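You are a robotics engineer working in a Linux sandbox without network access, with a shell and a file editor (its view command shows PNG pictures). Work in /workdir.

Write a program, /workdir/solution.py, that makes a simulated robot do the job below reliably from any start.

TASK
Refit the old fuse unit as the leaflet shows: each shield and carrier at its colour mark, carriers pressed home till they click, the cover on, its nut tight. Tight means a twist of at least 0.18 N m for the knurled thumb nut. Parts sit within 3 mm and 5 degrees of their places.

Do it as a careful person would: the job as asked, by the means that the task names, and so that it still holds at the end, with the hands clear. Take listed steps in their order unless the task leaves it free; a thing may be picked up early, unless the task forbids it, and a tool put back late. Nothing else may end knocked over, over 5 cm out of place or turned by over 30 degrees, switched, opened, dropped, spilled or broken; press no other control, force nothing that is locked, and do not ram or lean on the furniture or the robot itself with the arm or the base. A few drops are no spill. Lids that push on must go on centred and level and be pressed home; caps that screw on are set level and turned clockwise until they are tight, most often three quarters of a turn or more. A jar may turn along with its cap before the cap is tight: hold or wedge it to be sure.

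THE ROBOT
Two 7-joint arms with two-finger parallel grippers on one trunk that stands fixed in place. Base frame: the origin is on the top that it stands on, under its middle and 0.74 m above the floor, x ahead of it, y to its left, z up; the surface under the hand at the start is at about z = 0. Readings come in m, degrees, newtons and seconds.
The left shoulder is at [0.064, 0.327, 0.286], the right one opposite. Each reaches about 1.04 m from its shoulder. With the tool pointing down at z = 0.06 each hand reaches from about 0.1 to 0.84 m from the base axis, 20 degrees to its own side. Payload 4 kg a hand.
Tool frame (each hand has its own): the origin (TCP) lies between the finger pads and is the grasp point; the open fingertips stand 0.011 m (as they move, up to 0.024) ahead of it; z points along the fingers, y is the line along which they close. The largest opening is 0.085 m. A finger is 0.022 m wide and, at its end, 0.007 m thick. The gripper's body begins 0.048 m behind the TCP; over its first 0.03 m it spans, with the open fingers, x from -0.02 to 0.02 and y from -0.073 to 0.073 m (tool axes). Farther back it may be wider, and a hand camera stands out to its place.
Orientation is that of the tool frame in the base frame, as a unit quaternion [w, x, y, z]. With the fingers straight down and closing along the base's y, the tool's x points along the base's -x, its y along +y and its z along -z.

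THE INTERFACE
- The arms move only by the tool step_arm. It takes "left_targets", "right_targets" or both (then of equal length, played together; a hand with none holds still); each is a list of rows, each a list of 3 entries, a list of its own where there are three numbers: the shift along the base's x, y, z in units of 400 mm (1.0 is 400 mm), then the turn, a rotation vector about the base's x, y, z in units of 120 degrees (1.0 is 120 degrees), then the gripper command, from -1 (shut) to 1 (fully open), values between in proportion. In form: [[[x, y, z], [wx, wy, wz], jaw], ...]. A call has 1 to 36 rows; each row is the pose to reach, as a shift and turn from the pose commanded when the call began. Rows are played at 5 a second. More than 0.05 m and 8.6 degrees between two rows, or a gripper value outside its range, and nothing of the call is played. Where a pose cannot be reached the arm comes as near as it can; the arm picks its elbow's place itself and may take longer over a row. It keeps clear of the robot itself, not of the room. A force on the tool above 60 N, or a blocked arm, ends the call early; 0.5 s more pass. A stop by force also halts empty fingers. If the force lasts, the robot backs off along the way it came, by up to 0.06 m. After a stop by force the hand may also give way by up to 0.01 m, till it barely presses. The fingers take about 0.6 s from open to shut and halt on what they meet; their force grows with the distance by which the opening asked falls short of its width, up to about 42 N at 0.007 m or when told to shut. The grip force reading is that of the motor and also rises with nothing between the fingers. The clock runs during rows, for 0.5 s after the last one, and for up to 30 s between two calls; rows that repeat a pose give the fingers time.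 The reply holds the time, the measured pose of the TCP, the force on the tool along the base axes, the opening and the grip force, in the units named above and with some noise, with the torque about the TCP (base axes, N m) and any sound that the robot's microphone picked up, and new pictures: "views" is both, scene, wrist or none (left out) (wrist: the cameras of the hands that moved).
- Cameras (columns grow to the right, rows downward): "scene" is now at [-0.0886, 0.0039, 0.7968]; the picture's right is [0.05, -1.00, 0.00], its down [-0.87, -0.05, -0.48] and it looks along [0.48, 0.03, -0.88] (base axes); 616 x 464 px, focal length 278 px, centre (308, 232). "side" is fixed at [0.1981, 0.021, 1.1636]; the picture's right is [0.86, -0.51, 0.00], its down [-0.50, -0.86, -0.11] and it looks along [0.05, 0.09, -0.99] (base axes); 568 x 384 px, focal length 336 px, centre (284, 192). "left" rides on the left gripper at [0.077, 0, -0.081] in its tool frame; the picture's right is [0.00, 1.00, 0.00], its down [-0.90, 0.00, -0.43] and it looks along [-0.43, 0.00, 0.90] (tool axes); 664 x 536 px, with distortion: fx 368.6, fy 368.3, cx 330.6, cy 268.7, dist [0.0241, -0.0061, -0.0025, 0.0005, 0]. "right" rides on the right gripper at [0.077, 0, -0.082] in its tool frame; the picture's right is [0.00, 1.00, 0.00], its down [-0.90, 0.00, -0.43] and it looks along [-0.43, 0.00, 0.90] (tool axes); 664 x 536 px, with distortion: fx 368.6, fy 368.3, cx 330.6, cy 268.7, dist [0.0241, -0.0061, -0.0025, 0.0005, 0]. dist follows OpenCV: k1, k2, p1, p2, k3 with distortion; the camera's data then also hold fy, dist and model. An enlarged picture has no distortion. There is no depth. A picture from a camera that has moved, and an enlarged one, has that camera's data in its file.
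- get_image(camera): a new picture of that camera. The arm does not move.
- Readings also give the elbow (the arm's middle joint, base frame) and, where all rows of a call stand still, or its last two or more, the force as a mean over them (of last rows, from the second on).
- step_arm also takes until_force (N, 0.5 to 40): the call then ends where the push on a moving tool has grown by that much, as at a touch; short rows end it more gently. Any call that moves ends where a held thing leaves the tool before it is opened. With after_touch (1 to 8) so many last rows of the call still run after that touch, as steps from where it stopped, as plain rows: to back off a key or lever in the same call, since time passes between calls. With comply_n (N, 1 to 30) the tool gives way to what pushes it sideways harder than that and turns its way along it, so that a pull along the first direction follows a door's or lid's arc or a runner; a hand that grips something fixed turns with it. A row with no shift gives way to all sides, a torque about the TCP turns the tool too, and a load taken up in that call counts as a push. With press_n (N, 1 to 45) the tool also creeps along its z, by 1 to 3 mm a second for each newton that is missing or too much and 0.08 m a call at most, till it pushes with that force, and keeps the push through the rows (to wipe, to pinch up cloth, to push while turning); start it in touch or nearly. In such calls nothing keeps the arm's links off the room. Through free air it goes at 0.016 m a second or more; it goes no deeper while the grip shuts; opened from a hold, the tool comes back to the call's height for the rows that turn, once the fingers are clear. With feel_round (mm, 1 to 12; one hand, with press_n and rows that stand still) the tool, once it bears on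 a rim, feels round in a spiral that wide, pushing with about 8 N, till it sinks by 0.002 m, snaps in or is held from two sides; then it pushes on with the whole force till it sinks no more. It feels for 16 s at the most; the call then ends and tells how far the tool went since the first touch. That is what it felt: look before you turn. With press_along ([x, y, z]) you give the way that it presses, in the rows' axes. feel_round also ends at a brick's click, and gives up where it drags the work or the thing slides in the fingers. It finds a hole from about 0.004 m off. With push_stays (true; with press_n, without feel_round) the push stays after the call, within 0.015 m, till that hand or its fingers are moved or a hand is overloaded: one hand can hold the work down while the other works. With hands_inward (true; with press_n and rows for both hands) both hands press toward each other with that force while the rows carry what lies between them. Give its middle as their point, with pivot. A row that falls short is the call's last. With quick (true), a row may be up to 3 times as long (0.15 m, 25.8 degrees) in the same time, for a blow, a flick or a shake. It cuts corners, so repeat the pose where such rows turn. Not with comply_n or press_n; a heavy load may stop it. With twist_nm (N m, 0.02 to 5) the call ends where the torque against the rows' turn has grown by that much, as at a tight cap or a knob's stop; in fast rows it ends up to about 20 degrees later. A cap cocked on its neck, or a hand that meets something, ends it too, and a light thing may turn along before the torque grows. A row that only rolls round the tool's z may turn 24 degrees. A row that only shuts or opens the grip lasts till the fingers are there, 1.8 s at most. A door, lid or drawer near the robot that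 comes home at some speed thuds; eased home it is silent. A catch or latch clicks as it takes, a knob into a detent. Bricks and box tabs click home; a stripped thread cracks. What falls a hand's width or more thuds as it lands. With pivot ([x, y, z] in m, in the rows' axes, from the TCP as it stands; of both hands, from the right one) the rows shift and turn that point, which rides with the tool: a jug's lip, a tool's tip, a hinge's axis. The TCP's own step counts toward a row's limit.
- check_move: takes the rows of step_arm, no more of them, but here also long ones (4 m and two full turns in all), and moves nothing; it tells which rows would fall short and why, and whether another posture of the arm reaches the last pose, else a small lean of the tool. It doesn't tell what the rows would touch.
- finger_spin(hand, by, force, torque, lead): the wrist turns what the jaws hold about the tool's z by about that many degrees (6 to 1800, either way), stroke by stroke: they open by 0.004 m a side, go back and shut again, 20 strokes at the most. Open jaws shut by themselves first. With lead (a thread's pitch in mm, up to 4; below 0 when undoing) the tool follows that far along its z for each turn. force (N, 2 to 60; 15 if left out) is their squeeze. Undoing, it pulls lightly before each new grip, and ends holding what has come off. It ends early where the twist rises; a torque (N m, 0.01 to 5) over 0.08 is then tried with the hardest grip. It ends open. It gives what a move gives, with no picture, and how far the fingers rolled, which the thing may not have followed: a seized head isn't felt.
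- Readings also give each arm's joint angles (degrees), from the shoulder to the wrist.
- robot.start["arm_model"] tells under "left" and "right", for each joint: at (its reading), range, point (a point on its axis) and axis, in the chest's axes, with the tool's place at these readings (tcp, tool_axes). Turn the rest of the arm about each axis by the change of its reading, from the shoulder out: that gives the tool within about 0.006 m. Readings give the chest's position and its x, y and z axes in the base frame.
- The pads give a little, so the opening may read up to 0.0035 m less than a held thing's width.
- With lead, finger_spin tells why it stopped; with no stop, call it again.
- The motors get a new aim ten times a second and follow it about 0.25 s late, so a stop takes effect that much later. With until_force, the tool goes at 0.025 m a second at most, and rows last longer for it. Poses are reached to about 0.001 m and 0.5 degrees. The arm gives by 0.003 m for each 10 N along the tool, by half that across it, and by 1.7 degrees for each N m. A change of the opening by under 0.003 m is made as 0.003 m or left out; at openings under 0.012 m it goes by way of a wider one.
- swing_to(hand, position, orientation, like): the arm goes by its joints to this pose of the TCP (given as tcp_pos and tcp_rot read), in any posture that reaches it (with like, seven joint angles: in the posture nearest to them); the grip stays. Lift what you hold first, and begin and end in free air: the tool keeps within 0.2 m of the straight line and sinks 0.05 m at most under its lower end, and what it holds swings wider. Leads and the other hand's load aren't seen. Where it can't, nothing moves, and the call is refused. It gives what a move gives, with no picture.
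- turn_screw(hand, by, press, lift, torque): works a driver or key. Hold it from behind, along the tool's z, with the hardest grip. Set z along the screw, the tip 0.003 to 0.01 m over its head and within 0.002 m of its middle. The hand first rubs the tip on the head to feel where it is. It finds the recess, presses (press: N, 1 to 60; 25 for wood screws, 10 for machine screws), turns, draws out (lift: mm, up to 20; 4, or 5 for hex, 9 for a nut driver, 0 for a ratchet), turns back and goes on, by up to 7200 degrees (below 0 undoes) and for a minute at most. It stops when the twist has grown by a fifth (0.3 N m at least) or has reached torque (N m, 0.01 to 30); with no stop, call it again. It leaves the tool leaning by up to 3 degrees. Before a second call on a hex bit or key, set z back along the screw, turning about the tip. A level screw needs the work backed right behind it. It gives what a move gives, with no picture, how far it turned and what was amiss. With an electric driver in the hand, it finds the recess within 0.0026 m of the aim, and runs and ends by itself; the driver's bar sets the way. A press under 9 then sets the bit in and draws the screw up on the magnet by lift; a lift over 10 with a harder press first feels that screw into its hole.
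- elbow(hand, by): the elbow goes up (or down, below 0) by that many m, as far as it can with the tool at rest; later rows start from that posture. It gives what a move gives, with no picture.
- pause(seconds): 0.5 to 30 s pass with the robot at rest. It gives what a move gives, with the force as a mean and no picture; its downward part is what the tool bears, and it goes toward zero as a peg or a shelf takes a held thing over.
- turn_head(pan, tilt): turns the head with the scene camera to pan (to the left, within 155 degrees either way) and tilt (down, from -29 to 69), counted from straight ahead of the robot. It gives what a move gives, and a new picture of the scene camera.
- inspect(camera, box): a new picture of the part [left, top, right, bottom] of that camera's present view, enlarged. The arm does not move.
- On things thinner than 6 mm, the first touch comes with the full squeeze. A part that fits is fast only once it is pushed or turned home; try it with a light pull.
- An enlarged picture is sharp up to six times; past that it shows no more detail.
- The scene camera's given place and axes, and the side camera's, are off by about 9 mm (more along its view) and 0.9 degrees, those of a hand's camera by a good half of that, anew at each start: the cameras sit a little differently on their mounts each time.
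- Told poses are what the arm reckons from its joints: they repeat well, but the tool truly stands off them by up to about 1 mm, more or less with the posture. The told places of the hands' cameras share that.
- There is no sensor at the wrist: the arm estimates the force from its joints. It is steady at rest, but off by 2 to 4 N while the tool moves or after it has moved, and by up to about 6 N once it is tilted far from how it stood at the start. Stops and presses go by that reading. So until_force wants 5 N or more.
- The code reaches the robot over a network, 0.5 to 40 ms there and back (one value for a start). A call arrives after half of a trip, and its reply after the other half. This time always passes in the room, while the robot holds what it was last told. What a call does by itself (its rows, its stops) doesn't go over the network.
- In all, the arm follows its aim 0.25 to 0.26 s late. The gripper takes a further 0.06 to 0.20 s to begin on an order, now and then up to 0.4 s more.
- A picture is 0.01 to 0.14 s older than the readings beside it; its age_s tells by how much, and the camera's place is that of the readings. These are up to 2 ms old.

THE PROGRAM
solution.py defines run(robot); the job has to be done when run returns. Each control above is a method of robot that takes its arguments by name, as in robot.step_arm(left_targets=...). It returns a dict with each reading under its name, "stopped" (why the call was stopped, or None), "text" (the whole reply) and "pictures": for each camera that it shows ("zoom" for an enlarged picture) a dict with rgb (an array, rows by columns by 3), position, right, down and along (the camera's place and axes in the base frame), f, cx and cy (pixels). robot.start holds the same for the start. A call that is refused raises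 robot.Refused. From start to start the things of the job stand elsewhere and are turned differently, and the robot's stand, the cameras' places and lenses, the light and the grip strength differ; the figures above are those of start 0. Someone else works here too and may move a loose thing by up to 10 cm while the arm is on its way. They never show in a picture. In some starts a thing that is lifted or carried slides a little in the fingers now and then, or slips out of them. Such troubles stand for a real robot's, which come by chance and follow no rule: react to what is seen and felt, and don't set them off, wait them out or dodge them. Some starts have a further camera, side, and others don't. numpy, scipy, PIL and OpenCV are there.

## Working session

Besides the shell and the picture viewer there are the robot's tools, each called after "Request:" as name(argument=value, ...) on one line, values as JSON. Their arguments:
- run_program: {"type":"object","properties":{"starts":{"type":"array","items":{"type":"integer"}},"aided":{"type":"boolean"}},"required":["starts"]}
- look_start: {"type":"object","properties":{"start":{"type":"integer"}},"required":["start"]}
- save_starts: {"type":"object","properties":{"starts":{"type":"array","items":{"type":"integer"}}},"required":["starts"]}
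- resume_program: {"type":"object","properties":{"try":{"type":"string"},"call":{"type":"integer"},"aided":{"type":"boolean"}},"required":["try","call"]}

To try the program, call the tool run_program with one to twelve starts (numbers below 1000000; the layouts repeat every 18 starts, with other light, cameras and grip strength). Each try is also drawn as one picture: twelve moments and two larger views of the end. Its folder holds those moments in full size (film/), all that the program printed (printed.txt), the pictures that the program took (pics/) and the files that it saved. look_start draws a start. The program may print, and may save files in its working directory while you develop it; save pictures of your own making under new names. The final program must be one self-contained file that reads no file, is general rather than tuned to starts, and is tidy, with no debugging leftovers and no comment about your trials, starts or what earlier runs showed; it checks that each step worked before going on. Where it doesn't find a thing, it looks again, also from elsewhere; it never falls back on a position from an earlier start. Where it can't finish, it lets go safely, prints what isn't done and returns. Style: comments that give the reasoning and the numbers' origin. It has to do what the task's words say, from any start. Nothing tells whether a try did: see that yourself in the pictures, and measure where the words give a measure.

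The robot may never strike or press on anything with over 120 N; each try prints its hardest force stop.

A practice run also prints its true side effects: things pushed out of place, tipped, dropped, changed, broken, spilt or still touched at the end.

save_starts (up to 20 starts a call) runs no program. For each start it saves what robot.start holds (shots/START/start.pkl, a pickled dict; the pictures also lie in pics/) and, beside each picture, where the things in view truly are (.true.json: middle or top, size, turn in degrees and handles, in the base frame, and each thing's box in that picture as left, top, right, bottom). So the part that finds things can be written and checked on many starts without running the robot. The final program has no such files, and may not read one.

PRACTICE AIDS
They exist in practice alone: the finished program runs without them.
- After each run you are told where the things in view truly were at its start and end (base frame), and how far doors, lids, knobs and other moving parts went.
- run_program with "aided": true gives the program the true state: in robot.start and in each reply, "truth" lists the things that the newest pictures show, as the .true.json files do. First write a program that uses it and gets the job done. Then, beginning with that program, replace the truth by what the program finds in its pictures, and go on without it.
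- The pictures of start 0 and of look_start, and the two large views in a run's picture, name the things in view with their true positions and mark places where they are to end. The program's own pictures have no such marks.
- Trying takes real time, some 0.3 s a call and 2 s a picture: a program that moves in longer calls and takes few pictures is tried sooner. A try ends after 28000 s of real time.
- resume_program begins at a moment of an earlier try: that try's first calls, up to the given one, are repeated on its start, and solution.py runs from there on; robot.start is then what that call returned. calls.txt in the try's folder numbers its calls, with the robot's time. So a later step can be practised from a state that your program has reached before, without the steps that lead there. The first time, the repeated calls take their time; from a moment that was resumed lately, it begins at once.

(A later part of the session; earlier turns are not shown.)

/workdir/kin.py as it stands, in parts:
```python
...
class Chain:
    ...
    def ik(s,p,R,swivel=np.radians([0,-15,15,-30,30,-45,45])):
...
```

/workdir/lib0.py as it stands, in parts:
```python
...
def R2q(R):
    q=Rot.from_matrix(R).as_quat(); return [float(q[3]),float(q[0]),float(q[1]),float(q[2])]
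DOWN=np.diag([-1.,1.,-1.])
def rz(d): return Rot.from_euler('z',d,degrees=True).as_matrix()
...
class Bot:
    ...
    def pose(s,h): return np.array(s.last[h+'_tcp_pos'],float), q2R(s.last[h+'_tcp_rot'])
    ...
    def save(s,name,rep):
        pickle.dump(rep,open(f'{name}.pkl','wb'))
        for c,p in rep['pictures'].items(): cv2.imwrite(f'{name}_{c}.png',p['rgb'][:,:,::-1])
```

View /workdir/v/a.png

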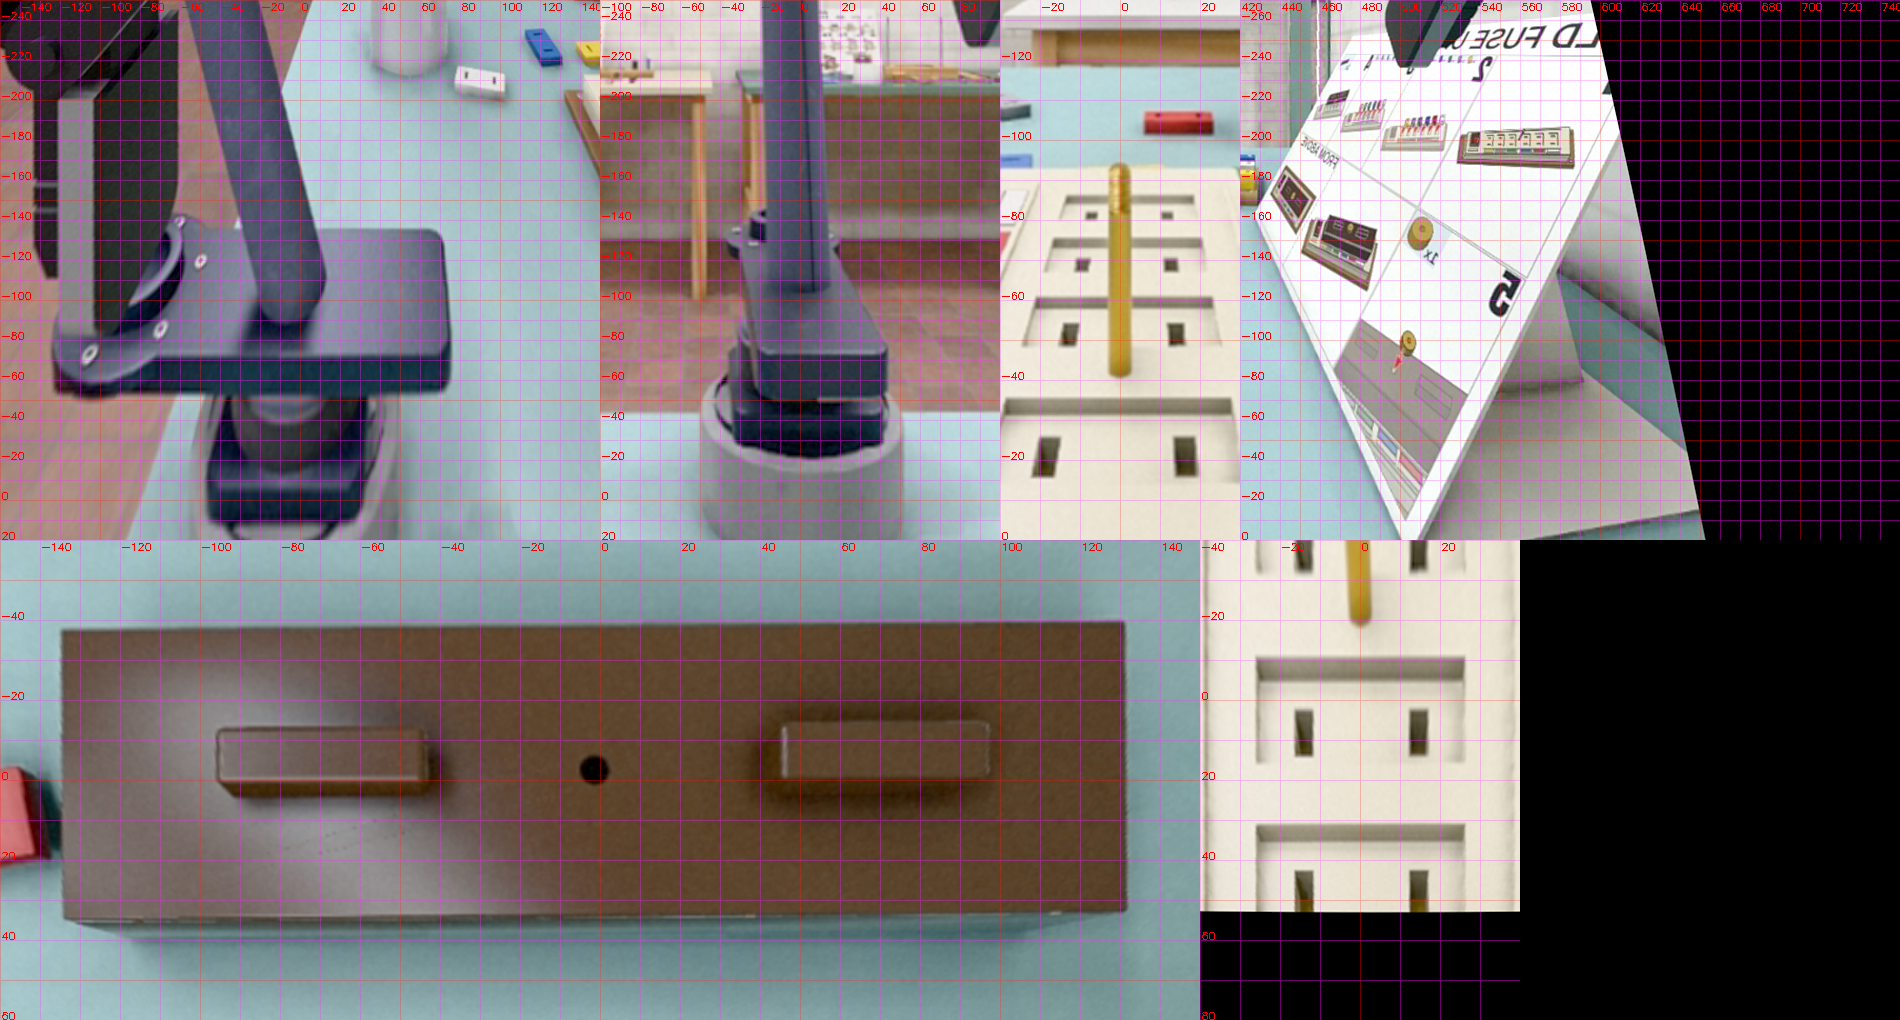

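```bash
cd /workdir
cat > ex4.py <<'E'
def run(robot):
    np.set_printoptions(precision=2,suppress=True,linewidth=200)
    b=Bot(robot); C={h:Chain(robot.start,h) for h in ('left','right')}
    def go(h,p,R):
        p=np.array(p); Q=C[h].ik(p,R)
        cost=np.abs(Q[:,2])*0.5+np.abs(Q[:,4])*0.5+(np.abs(Q[:,6])>2.9)*3
        q=Q[np.argmin(cost)]
        b.last=robot.swing_to(hand=h,position=list(map(float,p)),orientation=R2q(R),like=list(map(float,np.degrees(q))))
    go('right',[0.35,-0.3,0.33],rz(-90)@DOWN)
    R=rz(-90)@DOWN; cmd=np.array([0.295,0.18,0.12])
    go('left',[0.295,0.18,0.3],R)
    go('left',cmd,R)
    def rep(tag):
        p,RR=b.pose('left'); print(tag,'err',(p-cmd)*1000,Rot.from_matrix(RR@R.T).as_rotvec(degrees=True),b.last['left_ft_force'],b.last['time_s'])
    rep('swing')
    def step(d,n=1,hold=0,**kw):
        d=np.array(d)/1000; cmd[:]+=d
        b.last=robot.step_arm(left_targets=[[list(d*min(1,(i+1)/n)/.4),[0,0,0],1] for i in range(n+hold)],**kw); rep(str(d*1000)+f' n{n} h{hold}')
    b.last=robot.pause(seconds=1); rep('pause'); print(b.last['text'])
    step([0,0,0],hold=3)
    for i in range(4): step([0.3,0,0])
    for i in range(4): step([-0.3,0,0])
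    for i in range(3): step([0,0.3,0],hold=3)
    for i in range(3): step([0,-0.3,0],hold=3)
    for i in range(4): step([0,0,-2])
    step([0,0,-20],n=5); step([0,0,0]); step([0,0,0])
    step([0,0,28],n=2); step([0,0,0],hold=5)
    step([0,0,-28],n=4,until_force=6); step([0,0,0])
    # touch the face with the open fingers
    step([0,0,-40],n=10,until_force=6); print(b.last['text'])
    b.last=robot.pause(seconds=1); rep('pause')
    step([0,0,0],hold=2)
    for i in range(4): step([0,0,-1],hold=2)
    step([0,0,20],n=2,hold=2)
E
cat lib0.py kin.py ex4.py > solution.py
```

```text
(no output)
```

Request:
run_program(starts=[0])

```text
start 0: the program ran to its end; ended at 58 s after 38 calls; force stops 0; side effects: none; picture: runs/005_start0/film.png
truly, at the start (base frame, m): fuse shield middle [0.135, 0.265, 0.006], turned -104.0 degrees; fuse shield middle [0.326, 0.444, 0.006], turned -92.0 degrees; fuse shield middle [0.221, 0.324, 0.006], turned -173.0 degrees; fuse shield middle [0.371, 0.304, 0.006], turned -113.0 degrees; fuse shield middle [0.186, 0.497, 0.006], turned -147.0 degrees; fuse shield middle [0.288, 0.314, 0.006], turned -85.0 degrees; fuse cover middle [0.507, 0.412, 0.029], turned -12.0 degrees; fuse carrier middle [0.421, -0.265, 0.026], turned -87.0 degrees; fuse carrier middle [0.1, -0.052, 0.011], turned 116.0 degrees; fuse carrier middle [0.424, -0.318, 0.026], turned -87.0 degrees; fuse carrier middle [0.339, -0.27, 0.026], turned -87.0 degrees; fuse carrier middle [0.135, -0.195, 0.011], turned -26.0 degrees; fuse carrier middle [0.418, -0.213, 0.026], turned -87.0 degrees; knurled thumb nut middle [0.196, -0.419, 0.008], turned -61.0 degrees; fuse unit leaflet middle [0.564, 0.055, 0.133], turned -98.0 degrees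; carrier holder middle [0.38, -0.268, 0.011], turned -87.0 degrees
truly, at the end (base frame, m): fuse shield middle [0.135, 0.265, 0.006], turned -104.0 degrees; fuse shield middle [0.326, 0.444, 0.006], turned -92.0 degrees; fuse shield middle [0.221, 0.324, 0.006], turned -173.0 degrees; fuse shield middle [0.371, 0.304, 0.006], turned -113.0 degrees; fuse shield middle [0.186, 0.497, 0.006], turned -147.0 degrees; fuse shield middle [0.288, 0.314, 0.006], turned -85.0 degrees; fuse cover middle [0.507, 0.412, 0.029], turned -12.0 degrees; fuse carrier middle [0.421, -0.265, 0.026], turned -87.0 degrees; fuse carrier middle [0.1, -0.052, 0.011], turned 116.0 degrees; fuse carrier middle [0.424, -0.318, 0.026], turned -87.0 degrees; fuse carrier middle [0.339, -0.27, 0.026], turned -87.0 degrees; fuse carrier middle [0.135, -0.195, 0.011], turned -26.0 degrees; fuse carrier middle [0.418, -0.213, 0.026], turned -87.0 degrees; knurled thumb nut middle [0.196, -0.419, 0.008], turned -61.0 degrees; fuse unit leaflet middle [0.564, 0.055, 0.133], turned -98.0 degrees; carrier holder middle [0.38, -0.268, 0.011], turned -87.0 degrees
08] [1.7, -0.8, 0.3] 36.2
[ 0.  0. -2.] n1 h0 err [ 0.1  0.2 -0.4] [ 0.08 -0.08  0.08] [0.9, -1.8, 0.3] 36.9
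[ 0.  0. -2.] n1 h0 err [0.  0.3 0.2] [ 0.08 -0.08  0.08] [0.7, -1.5, 0.6] 37.6
[ 0.  0. -2.] n1 h0 err [-0.1  0.1  0.1] [ 0.08 -0.08  0.08] [0.0, -1.7, 2.1] 38.3
[ 0.  0. -2.] n1 h0 err [ 0.   0.2 -0.3] [ 0.08 -0.08  0.08] [-0.6, -2.9, 1.2] 39.0
[  0.   0. -20.] n5 h0 err [ 0.2  0.4 -0.4] [ 0.08 -0.08  0.08] [2.2, -2.3, 0.8] 40.5
[0. 0. 0.] n1 h0 err [0.2 0.3 0. ] [ 0.08 -0.08  0.08] [1.8, -2.2, 1.5] 41.2
[0. 0. 0.] n1 h0 err [0.2 0.2 0. ] [ 0.08 -0.08  0.08] [1.9, -2.4, 1.3] 41.9
[ 0.  0. 28.] n2 h0 err [-0.5 -0.5  0.1] [ 0.   -0.16 -0.  ] [0.3, -0.9, -0.5] 42.8
[0. 0. 0.] n1 h5 err [-0.4 -0.1  0. ] [ 0.08 -0.08  0.08] [0.3, -0.8, -0.2] 44.5
[  0.   0. -28.] n4 h0 err [-0.2  0.3  0. ] [ 0.08 -0.08  0.08] [0.4, -2.1, 0.6] 46.2
[0. 0. 0.] n1 h0 err [0.1 0.2 0.3] [ 0.08 -0.08  0.08] [0.4, -2.2, 0.5] 46.9
[  0.   0. -40.] n10 h0 err [-0.2  0.1  0.8] [0.   0.   0.08] [0.9, -0.1, 2.0] 49.7
time_s: 49.7
left_tcp_pos: [0.2948, 0.1801, 0.0528]
left_tcp_rot: [0.0, 0.707, 0.708, 0.0]
left_ft_force: [0.9, -0.1, 2.0]
left_torque: [-0.17, 0.18, 0.06]
left_gripper_width: 0.0853
left_grip_force: 0.4
left_joint angles: [33.6, 26.3, 1.7, 136.7, -2.3, 17.0, -120.0]
left_elbow: [0.218, 0.2309, 0.663]
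right_tcp_pos: [0.3498, -0.2998, 0.3299]
right_tcp_rot: [0.001, 0.707, 0.707, 0.001]
right_ft_force: [1.3, 0.3, 0.0]
right_torque: [-0.12, 0.17, -0.06]
right_gripper_width: 0.0853
right_grip_force: 0.1
right_joint angles: [-1.4, -2.0, -6.9, 104.3, -0.2, 77.6, 84.7]
right_elbow: [0.0441, -0.335, 0.7058]
left joints allow a turn about the tool's z of: [360.0, -130.0]
chest position: [0.0002, 0.0, 0.2859]
chest axes: [[1.0, 0.0, 0.0], [0.0, 1.0, 0.0], [0.0, 0.0, 1.0]]
head pan, tilt: [3.1, 61.2]
stopped in row 10 (left hand): the force on the tool changed by as much as was asked; the commanded pose now lies on the row's line, as far along as the tool got
pause err [-0.1  0.   0.9] [ 0.08 -0.08  0.08] [0.8, -0.3, 1.3] 51.2
[0. 0. 0.] n1 h2 err [-0.1  0.   0.9] [ 0.08 -0.08 -0.  ] [0.9, -0.6, 1.4] 52.3
[ 0.  0. -1.] n1 h2 err [0.  0.  1.8] [ 0.  0. -0.] [1.0, -0.2, 4.0] 53.4
[ 0.  0. -1.] n1 h2 err [0.  0.  2.8] [ 0.  0. -0.] [0.5, 0.2, 7.2] 54.5
[ 0.  0. -1.] n1 h2 err [0.  0.  3.8] [ 0.  0. -0.] [0.1, 0.5, 10.0] 55.7
[ 0.  0. -1.] n1 h2 err [0.  0.  4.7] [ 0.  0. -0.] [-0.3, 0.8, 12.7] 56.8
[ 0.  0. 20.] n2 h2 err [-0.5  0.2  0.4] [ 0.08 -0.08 -0.  ] [2.1, -2.3, -1.4] 58.1
```

```bash
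cd /workdir; grep -v -e ^right -e ^chest -e ^head -e elbow runs/005_start0/printed.txt
```

```text
swing err [-0.4 -0.3 -0.6] [ 0.08 -0.08 -0.  ] [2.3, -2.3, 1.2] 19.7
pause err [ 0.  -0.1 -0.2] [ 0.08 -0.08  0.08] [2.2, -2.5, 1.4] 21.2
time_s: 21.2
left_tcp_pos: [0.295, 0.1799, 0.1198]
left_tcp_rot: [0.0, 0.707, 0.708, 0.001]
left_ft_force: [2.2, -2.5, 1.4]
left_mean force: [2.25, -2.62, 1.37]
left_torque: [0.28, 0.28, 0.03]
left_gripper_width: 0.0853
left_grip_force: 0.0
left_joint angles: [33.9, 14.7, 1.8, 132.3, -0.6, 33.0, -121.7]
[0. 0. 0.] n1 h3 err [ 0.  -0.1 -0.3] [ 0.08 -0.08  0.08] [2.2, -2.7, 1.5] 22.5
[0.3 0.  0. ] n1 h0 err [-0.3 -0.1 -0.3] [ 0.08 -0.08  0.08] [2.3, -2.7, 1.4] 23.2
[0.3 0.  0. ] n1 h0 err [ 0.3  0.1 -0.1] [ 0.08 -0.08  0.08] [2.2, -2.1, 1.1] 23.9
[0.3 0.  0. ] n1 h0 err [-0.1  0.2 -0.2] [ 0.08 -0.08  0.08] [2.4, -2.1, 0.8] 24.6
[0.3 0.  0. ] n1 h0 err [-0.4  0.1 -0.2] [ 0.08 -0.08  0.08] [2.6, -2.1, 1.2] 25.3
[-0.3  0.   0. ] n1 h0 err [-0.1  0.1 -0.2] [ 0.08 -0.08  0.08] [2.5, -2.2, 1.3] 26.1
[-0.3  0.   0. ] n1 h0 err [ 0.2  0.1 -0.2] [ 0.08 -0.08  0.08] [2.4, -2.0, 1.2] 26.8
[-0.3  0.   0. ] n1 h0 err [-0.5  0.2 -0.3] [ 0.08 -0.08  0.08] [1.8, -2.4, -0.2] 27.6
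[-0.3  0.   0. ] n1 h0 err [-0.1  0.1 -0.1] [ 0.08 -0.08  0.08] [1.6, -2.5, -0.2] 28.3
[0.  0.3 0. ] n1 h3 err [-0.1 -0.2 -0.1] [ 0.08 -0.08  0.08] [1.6, -2.3, -0.3] 29.6
[0.  0.3 0. ] n1 h3 err [-0.1 -0.5 -0.1] [ 0.08 -0.08  0.08] [1.5, -2.2, -0.3] 30.9
[0.  0.3 0. ] n1 h3 err [-0.1  0.2 -0.2] [ 0.08 -0.08  0.08] [2.0, -2.2, -0.2] 32.2
[ 0.  -0.3  0. ] n1 h3 err [-0.1  0.5 -0.3] [ 0.08 -0.08  0.08] [2.0, -2.3, -0.2] 33.5
[ 0.  -0.3  0. ] n1 h3 err [ 0.1  0.1 -0.4] [ 0.08 -0.08  0.08] [1.6, -0.8, 0.3] 34.9
[ 0.  -0.3  0. ] n1 h3 err [ 0.1  0.3 -0.4] [ 0.08 -0.08  0.08] [1.7, -0.8, 0.3] 36.2
[ 0.  0. -2.] n1 h0 err [ 0.1  0.2 -0.4] [ 0.08 -0.08  0.08] [0.9, -1.8, 0.3] 36.9
[ 0.  0. -2.] n1 h0 err [0.  0.3 0.2] [ 0.08 -0.08  0.08] [0.7, -1.5, 0.6] 37.6
[ 0.  0. -2.] n1 h0 err [-0.1  0.1  0.1] [ 0.08 -0.08  0.08] [0.0, -1.7, 2.1] 38.3
[ 0.  0. -2.] n1 h0 err [ 0.   0.2 -0.3] [ 0.08 -0.08  0.08] [-0.6, -2.9, 1.2] 39.0
[  0.   0. -20.] n5 h0 err [ 0.2  0.4 -0.4] [ 0.08 -0.08  0.08] [2.2, -2.3, 0.8] 40.5
[0. 0. 0.] n1 h0 err [0.2 0.3 0. ] [ 0.08 -0.08  0.08] [1.8, -2.2, 1.5] 41.2
[0. 0. 0.] n1 h0 err [0.2 0.2 0. ] [ 0.08 -0.08  0.08] [1.9, -2.4, 1.3] 41.9
[ 0.  0. 28.] n2 h0 err [-0.5 -0.5  0.1] [ 0.   -0.16 -0.  ] [0.3, -0.9, -0.5] 42.8
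[0. 0. 0.] n1 h5 err [-0.4 -0.1  0. ] [ 0.08 -0.08  0.08] [0.3, -0.8, -0.2] 44.5
[  0.   0. -28.] n4 h0 err [-0.2  0.3  0. ] [ 0.08 -0.08  0.08] [0.4, -2.1, 0.6] 46.2
[0. 0. 0.] n1 h0 err [0.1 0.2 0.3] [ 0.08 -0.08  0.08] [0.4, -2.2, 0.5] 46.9
[  0.   0. -40.] n10 h0 err [-0.2  0.1  0.8] [0.   0.   0.08] [0.9, -0.1, 2.0] 49.7
time_s: 49.7
left_tcp_pos: [0.2948, 0.1801, 0.0528]
left_tcp_rot: [0.0, 0.707, 0.708, 0.0]
left_ft_force: [0.9, -0.1, 2.0]
left_torque: [-0.17, 0.18, 0.06]
left_gripper_width: 0.0853
left_grip_force: 0.4
left_joint angles: [33.6, 26.3, 1.7, 136.7, -2.3, 17.0, -120.0]
left joints allow a turn about the tool's z of: [360.0, -130.0]
stopped in row 10 (left hand): the force on the tool changed by as much as was asked; the commanded pose now lies on the row's line, as far along as the tool got
pause err [-0.1  0.   0.9] [ 0.08 -0.08  0.08] [0.8, -0.3, 1.3] 51.2
[0. 0. 0.] n1 h2 err [-0.1  0.   0.9] [ 0.08 -0.08 -0.  ] [0.9, -0.6, 1.4] 52.3
[ 0.  0. -1.] n1 h2 err [0.  0.  1.8] [ 0.  0. -0.] [1.0, -0.2, 4.0] 53.4
[ 0.  0. -1.] n1 h2 err [0.  0.  2.8] [ 0.  0. -0.] [0.5, 0.2, 7.2] 54.5
[ 0.  0. -1.] n1 h2 err [0.  0.  3.8] [ 0.  0. -0.] [0.1, 0.5, 10.0] 55.7
[ 0.  0. -1.] n1 h2 err [0.  0.  4.7] [ 0.  0. -0.] [-0.3, 0.8, 12.7] 56.8
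[ 0.  0. 20.] n2 h2 err [-0.5  0.2  0.4] [ 0.08 -0.08 -0.  ] [2.1, -2.3, -1.4] 58.1
```

```bash
cd /workdir
cat > exlib.py <<'E'
class X:
    def __init__(s,robot):
        np.set_printoptions(precision=2,suppress=True,linewidth=200)
        s.r=robot; s.b=Bot(robot); s.C={h:Chain(START if 'arm_model' not in robot.start else robot.start,h) for h in ('left','right')}
    def go(s,h,p,R):
        p=np.array(p); Q=s.C[h].ik(p,R)
        cost=np.abs(Q[:,2])*0.5+np.abs(Q[:,4])*0.5+(np.abs(Q[:,6])>2.9)*3
        q=Q[np.argmin(cost)]
        s.b.last=s.r.swing_to(hand=h,position=list(map(float,p)),orientation=R2q(R),like=list(map(float,np.degrees(q))))
    def snap(s,h,name,box=None):
        r=s.r.get_image(camera=h) if box is None else s.r.inspect(camera=h,box=box); r['pose']=s.b.pose(h); r['width']=s.b.last[h+'_gripper_width']; s.b.save(name,r)
    def extra(s):
        keys=[k for k in s.b.last if k not in s.r.start]
        return [l for l in s.b.last['text'].split('\n') if not l.startswith(('left_','right_','time_s','chest','head','left joints','right joints'))],[k for k in keys if 'mean' not in k and 'allow' not in k]
    def rep(s,h,tag):
        print(tag,s.b.pose(h)[0]*1000,s.b.last[h+'_ft_force'],'w',s.b.last[h+'_gripper_width'],s.b.last[h+'_grip_force'],'t',s.b.last['time_s'],*s.extra())
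    def step(s,h,d,n=1,hold=0,w=(0,0,0),**kw):
        d=np.array(d)/1000; w=np.array(w)
        s.b.last=s.r.step_arm(**{h+'_targets':[[list(d*min(1,(i+1)/n)/.4),list(w*min(1,(i+1)/n)/120),s.b.jaw[h]] for i in range(n+hold)]},**kw)
    def jaw(s,h,w):
        s.b.jaw[h]=w/42.5-1; s.step(h,[0,0,0],hold=2)
E
cat > ex5.py <<'E'
def run(robot):
    x=X(robot); h='left'
    x.go('right',[0.35,-0.4,0.33],rz(-90)@DOWN)
    R=rz(95)@DOWN
    x.go(h,[0.288,0.314,0.3],R); x.go(h,[0.288,0.314,0.0945],R); x.jaw(h,66); x.snap(h,'pre')
    x.step(h,[0,0,-68],n=4,hold=1); x.rep(h,'down'); x.jaw(h,0); x.rep(h,'grip'); x.snap(h,'grip')
    x.step(h,[0,0,130],n=4); x.rep(h,'lift'); x.snap(h,'lift')
    R=rz(90)@DOWN; P=np.array([0.2955,-0.033,0.0265+0.042+0.003])
    x.go(h,P+[0,0,0.08],R); x.step(h,[0,0,-80],n=4,hold=2); x.snap(h,'hover'); x.rep(h,'hover')
    for ax in (0,1):
      for o in (0,-0.6,0.6,-1.2,1.2,-1.8,1.8,-2.5,2.5):
        d=np.zeros(3); d[ax]=o
        x.step(h,d,hold=1); a=x.b.pose(h)[0]
        x.step(h,[0,0,-7],n=4,hold=1); print(ax,o,'from',(a-P)*1000,'to',(x.b.pose(h)[0]-P)*1000,x.b.last['left_ft_force'],x.b.last['left_torque'])
        x.step(h,[0,0,7],n=1); x.step(h,-d)
    x.step(h,[1.5,1.5,-2],hold=1)
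    x.step(h,[0,0,0],hold=5,press_n=8,feel_round=3); x.rep(h,'feel'); x.snap(h,'felt')
    x.step(h,[0,0,1],hold=1); x.jaw(h,62); x.step(h,[0,0,50],n=3); x.snap(h,'after')
    x.step(h,[0,0,100],n=3); x.go(h,[0.3,0.5,0.3],R)
    h='right'; R=rz(-87)@DOWN
    x.go(h,[0.418,-0.213,0.3],R); x.go(h,[0.418,-0.213,0.12],R); x.jaw(h,62); x.snap(h,'cpre')
    x.step(h,[0,0,-70],n=4,hold=1); x.rep(h,'down'); x.jaw(h,0); x.rep(h,'grip'); x.snap(h,'cgrip')
    x.step(h,[0,0,20],n=4); x.rep(h,'lift');x.step(h,[0,0,110],n=4); x.snap(h,'clift')
    R=rz(-90)@DOWN; P=np.array([0.2955,-0.033,0.046+0.048+0.003])
    x.go(h,P+[0,0,0.08],R); x.step(h,[0,0,-80],n=4,hold=2); x.snap(h,'chover'); x.rep(h,'hover')
    for ax in (0,1):
      for o in (0,-0.6,0.6,-1.2,1.2,-1.8,1.8,-2.5,2.5):
        d=np.zeros(3); d[ax]=o
        x.step(h,d,hold=1); a=x.b.pose(h)[0]
        x.step(h,[0,0,-8],n=4,hold=1); print(ax,o,'from',(a-P)*1000,'to',(x.b.pose(h)[0]-P)*1000,x.b.last['right_ft_force'],x.b.last['right_torque'])
        x.step(h,[0,0,8],n=1); x.step(h,-d)
    x.step(h,[0,0,-2],hold=1)
    x.step(h,[0,0,0],hold=5,press_n=8,feel_round=3); x.rep(h,'feel'); x.snap(h,'cfelt')
    for i in range(14):
        x.step(h,[0,0,-1.5],hold=1); x.rep(h,'push')
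        if x.b.last['right_ft_force'][2]>45: break
    x.snap(h,'chome')
E
cat lib0.py kin.py exlib.py ex5.py > solution.py
```

```text
(no output)
```

Request:
run_program(starts=[0])

```text
start 0: the program ran to its end; ended at 224 s after 197 calls; force stops 0; side effects: fu carrier5 is still touched; picture: runs/006_start0/film.png
truly, at the start (base frame, m): fuse shield middle [0.135, 0.265, 0.006], turned -104.0 degrees; fuse shield middle [0.326, 0.444, 0.006], turned -92.0 degrees; fuse shield middle [0.221, 0.324, 0.006], turned -173.0 degrees; fuse shield middle [0.371, 0.304, 0.006], turned -113.0 degrees; fuse shield middle [0.186, 0.497, 0.006], turned -147.0 degrees; fuse shield middle [0.288, 0.314, 0.006], turned -85.0 degrees; fuse cover middle [0.507, 0.412, 0.029], turned -12.0 degrees; fuse carrier middle [0.421, -0.265, 0.026], turned -87.0 degrees; fuse carrier middle [0.1, -0.052, 0.011], turned 116.0 degrees; fuse carrier middle [0.424, -0.318, 0.026], turned -87.0 degrees; fuse carrier middle [0.339, -0.27, 0.026], turned -87.0 degrees; fuse carrier middle [0.135, -0.195, 0.011], turned -26.0 degrees; fuse carrier middle [0.418, -0.213, 0.026], turned -87.0 degrees; knurled thumb nut middle [0.196, -0.419, 0.008], turned -61.0 degrees; fuse unit leaflet middle [0.564, 0.055, 0.133], turned -98.0 degrees; carrier holder middle [0.38, -0.268, 0.011], turned -87.0 degrees
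truly, at the end (base frame, m): fuse shield middle [0.135, 0.265, 0.006], turned -104.0 degrees; fuse shield middle [0.326, 0.444, 0.006], turned -92.0 degrees; fuse shield middle [0.221, 0.324, 0.006], turned -173.0 degrees; fuse shield middle [0.371, 0.304, 0.006], turned -113.0 degrees; fuse shield middle [0.186, 0.497, 0.006], turned -147.0 degrees; fuse shield middle [0.295, -0.032, 0.044], turned -90.0 degrees; fuse cover middle [0.507, 0.412, 0.029], turned -12.0 degrees; fuse carrier middle [0.421, -0.265, 0.026], turned -87.0 degrees; fuse carrier middle [0.1, -0.052, 0.011], turned 116.0 degrees; fuse carrier middle [0.424, -0.318, 0.026], turned -87.0 degrees; fuse carrier middle [0.339, -0.27, 0.026], turned -87.0 degrees; fuse carrier middle [0.135, -0.195, 0.011], turned -26.0 degrees; fuse carrier middle [0.295, -0.032, 0.054], turned -90.0 degrees; knurled thumb nut middle [0.196, -0.419, 0.008], turned -61.0 degrees; carrier holder middle [0.38, -0.268, 0.011], turned -87.0 degrees; fuse unit leaflet middle [0.564, 0.055, 0.133], turned -98.0 degrees
 [-0.16, -0.12, -0.14]
0 -1.8 from [-1.8 -0.2 -0.5] to [-0.6  0.  -6.5] [3.4, 0.8, 4.6] [-0.17, 0.01, -0.1]
0 1.8 from [1.8 0.  0.5] to [ 2.2  0.5 -1.2] [-0.4, -1.4, 14.2] [-0.19, 0.13, -0.1]
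0 -2.5 from [-2.7 -0.3  0. ] to [-2.5  0.3 -1.1] [-1.3, -2.8, 16.8] [-0.2, 0.29, -0.23]
0 2.5 from [ 2.6  0.2 -0.3] to [ 3.1  0.7 -1. ] [-4.1, -1.2, 17.0] [-0.19, -0.26, -0.13]
1 0 from [ 0.  -0.2 -0.4] to [-0.3  0.1 -6.3] [-0.7, -0.7, 4.1] [-0.07, -0.01, -0.15]
1 -0.6 from [-0.4 -0.1  0. ] to [-0.4 -0.3 -6.1] [-0.3, -1.8, 4.0] [0.18, -0.14, -0.03]
1 0.6 from [-0.3  0.6 -0.3] to [-0.1  0.9 -6.5] [-0.8, -1.0, 4.4] [0.14, 0.1, -0.02]
1 -1.2 from [-0.3 -0.5  0. ] to [-0.6 -1.  -6.3] [-0.1, -0.4, 3.3] [0.22, -0.03, 0.06]
1 1.2 from [ 0.4  0.7 -0.3] to [-0.5  1.  -7. ] [1.2, -1.4, 3.0] [-0.13, 0.19, -0.09]
1 -1.8 from [ 0.  -2.1  0.3] to [-0.3 -1.4 -6.6] [0.3, 0.0, 3.8] [-0.02, 0.22, -0.05]
1 1.8 from [-0.2  1.9  0. ] to [ 0.3  2.4 -1.2] [-2.0, -2.8, 16.5] [0.0, 0.27, -0.16]
1 -2.5 from [ 0.4 -2.3 -0.1] to [-0.5 -1.7 -6.2] [-0.3, 0.1, 4.5] [-0.06, 0.1, 0.04]
1 2.5 from [ 0.   2.2 -0.5] to [ 0.5  3.  -1. ] [-1.6, -4.3, 15.0] [-0.01, 0.2, -0.09]
feel [295.2 -33.   84.2] [1.3, -0.6, 1.5] w 0.048 42.0 t 210.9 ['the right tool went since the first touch: [-0.0002, -0.0002, -0.0057]', 'stopped in row 6 (right hand): it sank and bears again, or is held from two sides; the commanded pose is now the measured one'] ['the right tool went since the first touch', 'stopped in row 6 (right hand)']
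push [295.2 -33.   84.2] [1.0, -1.3, 4.6] w 0.048 41.9 t 211.8 [] []
push [295.2 -33.   84.2] [0.3, -2.1, 8.9] w 0.048 41.4 t 212.7 [] []
push [295.2 -33.   84. ] [0.0, -2.5, 10.9] w 0.048 42.3 t 213.6 [] []
push [295.1 -32.8  83.7] [-0.5, -3.0, 13.2] w 0.048 42.1 t 214.6 [] []
push [295.1 -32.8  83.2] [-1.0, -3.6, 16.9] w 0.048 41.7 t 215.5 [] []
push [295.2 -32.7  82.6] [-1.1, -4.4, 19.5] w 0.048 42.1 t 216.4 [] []
push [295.2 -32.7  82.3] [-1.7, -4.8, 22.0] w 0.048 41.6 t 217.3 [] []
push [294.9 -32.8  81.9] [-2.0, -5.2, 24.2] w 0.048 42.4 t 218.2 [] []
push [295.  -32.8  78.5] [-1.2, -3.6, 18.9] w 0.048 41.7 t 219.1 ['heard: snap'] ['heard']
push [295.1 -32.8  78.1] [-1.4, -4.0, 21.4] w 0.048 41.5 t 220.0 [] []
push [295.1 -32.7  78. ] [-1.9, -4.4, 24.9] w 0.048 41.6 t 220.9 [] []
push [295.1 -32.7  78. ] [-2.0, -4.9, 27.7] w 0.048 41.8 t 221.8 [] []
push [295.1 -32.7  77.7] [-3.3, -5.5, 30.8] w 0.048 42.2 t 222.7 [] []
push [295.1 -32.7  77.7] [-3.9, -6.6, 34.3] w 0.048 42.2 t 223.6 [] []
```

```bash
cd /workdir; cd runs/006_start0; cat printed.txt; python3 -c "
import cv2,numpy as np,glob
a=[cv2.resize(cv2.imread(glob.glob(f+'_*.png')[0]),(498,402)) for f in 'pre grip lift hover felt after cpre cgrip clift chover cfelt chome'.split()]
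cv2.imwrite('/workdir/v/b.png',np.vstack([np.hstack(a[i:i+4]) for i in (0,4,8)]))
"
```

```text
down [288.5 313.8  26.3] [0.9, -1.1, 1.5] w 0.0665 0.0 t 18.7 [] []
grip [288.4 313.8  26.4] [0.6, -2.3, 1.9] w 0.052 41.7 t 20.2 [] []
lift [287.5 313.6 157.1] [1.2, -1.6, -0.7] w 0.052 41.4 t 21.7 [] []
hover [295.4 -33.   71. ] [0.7, -1.7, 0.8] w 0.052 41.7 t 29.6 [] []
0 0 from [ 0.  -0.1 -0.3] to [-0.4  0.  -7.3] [1.3, -1.7, 1.1] [0.06, 0.19, -0.02]
0 -0.6 from [-0.3  0.4 -0.1] to [-0.5  0.1 -6.8] [1.6, -0.5, 0.6] [-0.08, 0.08, 0.1]
0 0.6 from [0.7 0.3 0.1] to [-0.2  0.4 -7.1] [-0.8, -1.4, 2.2] [0.04, -0.01, 0.04]
0 -1.2 from [-1.6  0.1  0.1] to [-1.1  0.1 -7.3] [0.7, -1.6, 1.1] [0.02, 0.06, 0.0]
0 1.2 from [ 0.8  0.5 -0.2] to [ 0.2  0.1 -4. ] [-1.4, -0.7, 6.7] [-0.06, 0.14, 0.02]
0 -1.8 from [-1.9 -0.1 -0.1] to [-1.3 -0.4 -7.4] [3.3, -1.9, 1.3] [0.27, 0.07, -0.09]
0 1.8 from [ 2.   0.3 -0.6] to [ 2.1  0.3 -3.4] [-1.0, -0.3, 7.3] [-0.05, 0.01, 0.18]
0 -2.5 from [-2.4 -0.3  0.3] to [-2.4 -0.5 -3.6] [0.7, -0.8, 6.8] [0.13, 0.32, 0.07]
0 2.5 from [ 2.4  0.1 -0.3] to [ 2.5 -0.1 -3.6] [-0.2, -0.3, 6.5] [0.05, -0.03, 0.02]
1 0 from [-0.1 -0.3 -0.2] to [-0.2  0.2 -7. ] [0.0, -0.8, 0.6] [0.01, -0.02, 0.04]
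1 -0.6 from [-0.4 -0.4 -0.2] to [-0.3 -0.4 -7.3] [-0.1, -0.5, 0.7] [-0.07, 0.07, 0.16]
1 0.6 from [-0.2  0.4 -0.1] to [-0.1  0.6 -6.8] [0.6, -1.8, 0.5] [0.15, 0.16, 0.1]
1 -1.2 from [ 0.2 -1.1 -0. ] to [ 0.1 -0.7 -4.4] [0.1, 3.6, 10.7] [-0.18, 0.32, -0.08]
1 1.2 from [ 0.1  0.8 -0. ] to [-0.3  0.8 -4.6] [1.0, -1.4, 5.4] [0.15, 0.23, 0.02]
1 -1.8 from [ 0.2 -1.7  0.2] to [ 0.3 -2.3 -3.2] [0.9, -1.5, 7.1] [0.11, 0.36, -0.01]
1 1.8 from [-0.4  1.5  0.4] to [-0.3  0.9 -7.2] [0.2, -3.7, 0.6] [-0.02, 0.09, 0.18]
1 -2.5 from [-0.1 -2.6 -0. ] to [ 0.8 -3.  -3.5] [1.6, 0.7, 9.2] [-0.12, 0.52, -0.11]
1 2.5 from [ 0.2  2.2 -0. ] to [ 0.5  2.3 -3.5] [-0.7, -0.5, 7.1] [0.04, 0.08, 0.03]
feel [295.7 -33.5  64.5] [1.0, -1.9, -0.1] w 0.052 41.8 t 110.4 ['the left tool went since the first touch: [-0.0014, -0.0013, -0.0033]', 'stopped in row 6 (left hand): it sank and bears again, or is held from two sides; the commanded pose is now the measured one'] ['the left tool went since the first touch', 'stopped in row 6 (left hand)']
down [ 417.7 -213.3   50. ] [2.1, -1.0, 1.2] w 0.0625 0.0 t 128.3 [] []
grip [ 417.6 -213.3   50. ] [1.8, -1.1, 1.1] w 0.048 41.6 t 129.6 [] []
lift [ 418.1 -213.2   70.1] [1.1, 0.0, -1.2] w 0.048 41.9 t 130.9 [] []
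hover [295.7 -33.2  97. ] [-0.5, 0.1, -0.4] w 0.048 41.8 t 136.6 [] []
0 0 from [ 0.  -0.4 -0.2] to [-0.2  0.2 -6. ] [-0.6, 0.0, 3.5] [0.04, -0.11, -0.06]
0 -0.6 from [-0.2  0.3 -0.1] to [-0.4  0.6 -6.3] [2.0, -0.8, 3.3] [0.07, 0.07, -0.08]
0 0.6 from [ 0.3 -0.1 -0.2] to [-0.3  0.2 -6.6] [-1.9, 0.7, 4.8] [-0.18, 0.12, -0.03]
0 -1.2 from [-1.3  0.   0. ] to [-0.4  0.5 -6.3] [3.1, 0.6, 4.1] [-0.24, 0.03, -0.18]
0 1.2 from [1.  0.4 0.2] to [ 1.   0.7 -1.1] [-2.6, -1.2, 17.4] [-0.16, -0.12, -0.14]
0 -1.8 from [-1.8 -0.2 -0.5] to [-0.6  0.  -6.5] [3.4, 0.8, 4.6] [-0.17, 0.01, -0.1]
0 1.8 from [1.8 0.  0.5] to [ 2.2  0.5 -1.2] [-0.4, -1.4, 14.2] [-0.19, 0.13, -0.1]
0 -2.5 from [-2.7 -0.3  0. ] to [-2.5  0.3 -1.1] [-1.3, -2.8, 16.8] [-0.2, 0.29, -0.23]
0 2.5 from [ 2.6  0.2 -0.3] to [ 3.1  0.7 -1. ] [-4.1, -1.2, 17.0] [-0.19, -0.26, -0.13]
1 0 from [ 0.  -0.2 -0.4] to [-0.3  0.1 -6.3] [-0.7, -0.7, 4.1] [-0.07, -0.01, -0.15]
1 -0.6 from [-0.4 -0.1  0. ] to [-0.4 -0.3 -6.1] [-0.3, -1.8, 4.0] [0.18, -0.14, -0.03]
1 0.6 from [-0.3  0.6 -0.3] to [-0.1  0.9 -6.5] [-0.8, -1.0, 4.4] [0.14, 0.1, -0.02]
1 -1.2 from [-0.3 -0.5  0. ] to [-0.6 -1.  -6.3] [-0.1, -0.4, 3.3] [0.22, -0.03, 0.06]
1 1.2 from [ 0.4  0.7 -0.3] to [-0.5  1.  -7. ] [1.2, -1.4, 3.0] [-0.13, 0.19, -0.09]
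1 -1.8 from [ 0.  -2.1  0.3] to [-0.3 -1.4 -6.6] [0.3, 0.0, 3.8] [-0.02, 0.22, -0.05]
1 1.8 from [-0.2  1.9  0. ] to [ 0.3  2.4 -1.2] [-2.0, -2.8, 16.5] [0.0, 0.27, -0.16]
1 -2.5 from [ 0.4 -2.3 -0.1] to [-0.5 -1.7 -6.2] [-0.3, 0.1, 4.5] [-0.06, 0.1, 0.04]
1 2.5 from [ 0.   2.2 -0.5] to [ 0.5  3.  -1. ] [-1.6, -4.3, 15.0] [-0.01, 0.2, -0.09]
feel [295.2 -33.   84.2] [1.3, -0.6, 1.5] w 0.048 42.0 t 210.9 ['the right tool went since the first touch: [-0.0002, -0.0002, -0.0057]', 'stopped in row 6 (right hand): it sank and bears again, or is held from two sides; the commanded pose is now the measured one'] ['the right tool went since the first touch', 'stopped in row 6 (right hand)']
push [295.2 -33.   84.2] [1.0, -1.3, 4.6] w 0.048 41.9 t 211.8 [] []
push [295.2 -33.   84.2] [0.3, -2.1, 8.9] w 0.048 41.4 t 212.7 [] []
push [295.2 -33.   84. ] [0.0, -2.5, 10.9] w 0.048 42.3 t 213.6 [] []
push [295.1 -32.8  83.7] [-0.5, -3.0, 13.2] w 0.048 42.1 t 214.6 [] []
push [295.1 -32.8  83.2] [-1.0, -3.6, 16.9] w 0.048 41.7 t 215.5 [] []
push [295.2 -32.7  82.6] [-1.1, -4.4, 19.5] w 0.048 42.1 t 216.4 [] []
push [295.2 -32.7  82.3] [-1.7, -4.8, 22.0] w 0.048 41.6 t 217.3 [] []
push [294.9 -32.8  81.9] [-2.0, -5.2, 24.2] w 0.048 42.4 t 218.2 [] []
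push [295.  -32.8  78.5] [-1.2, -3.6, 18.9] w 0.048 41.7 t 219.1 ['heard: snap'] ['heard']
push [295.1 -32.8  78.1] [-1.4, -4.0, 21.4] w 0.048 41.5 t 220.0 [] []
push [295.1 -32.7  78. ] [-1.9, -4.4, 24.9] w 0.048 41.6 t 220.9 [] []
push [295.1 -32.7  78. ] [-2.0, -4.9, 27.7] w 0.048 41.8 t 221.8 [] []
push [295.1 -32.7  77.7] [-3.3, -5.5, 30.8] w 0.048 42.2 t 222.7 [] []
push [295.1 -32.7  77.7] [-3.9, -6.6, 34.3] w 0.048 42.2 t 223.6 [] []
```

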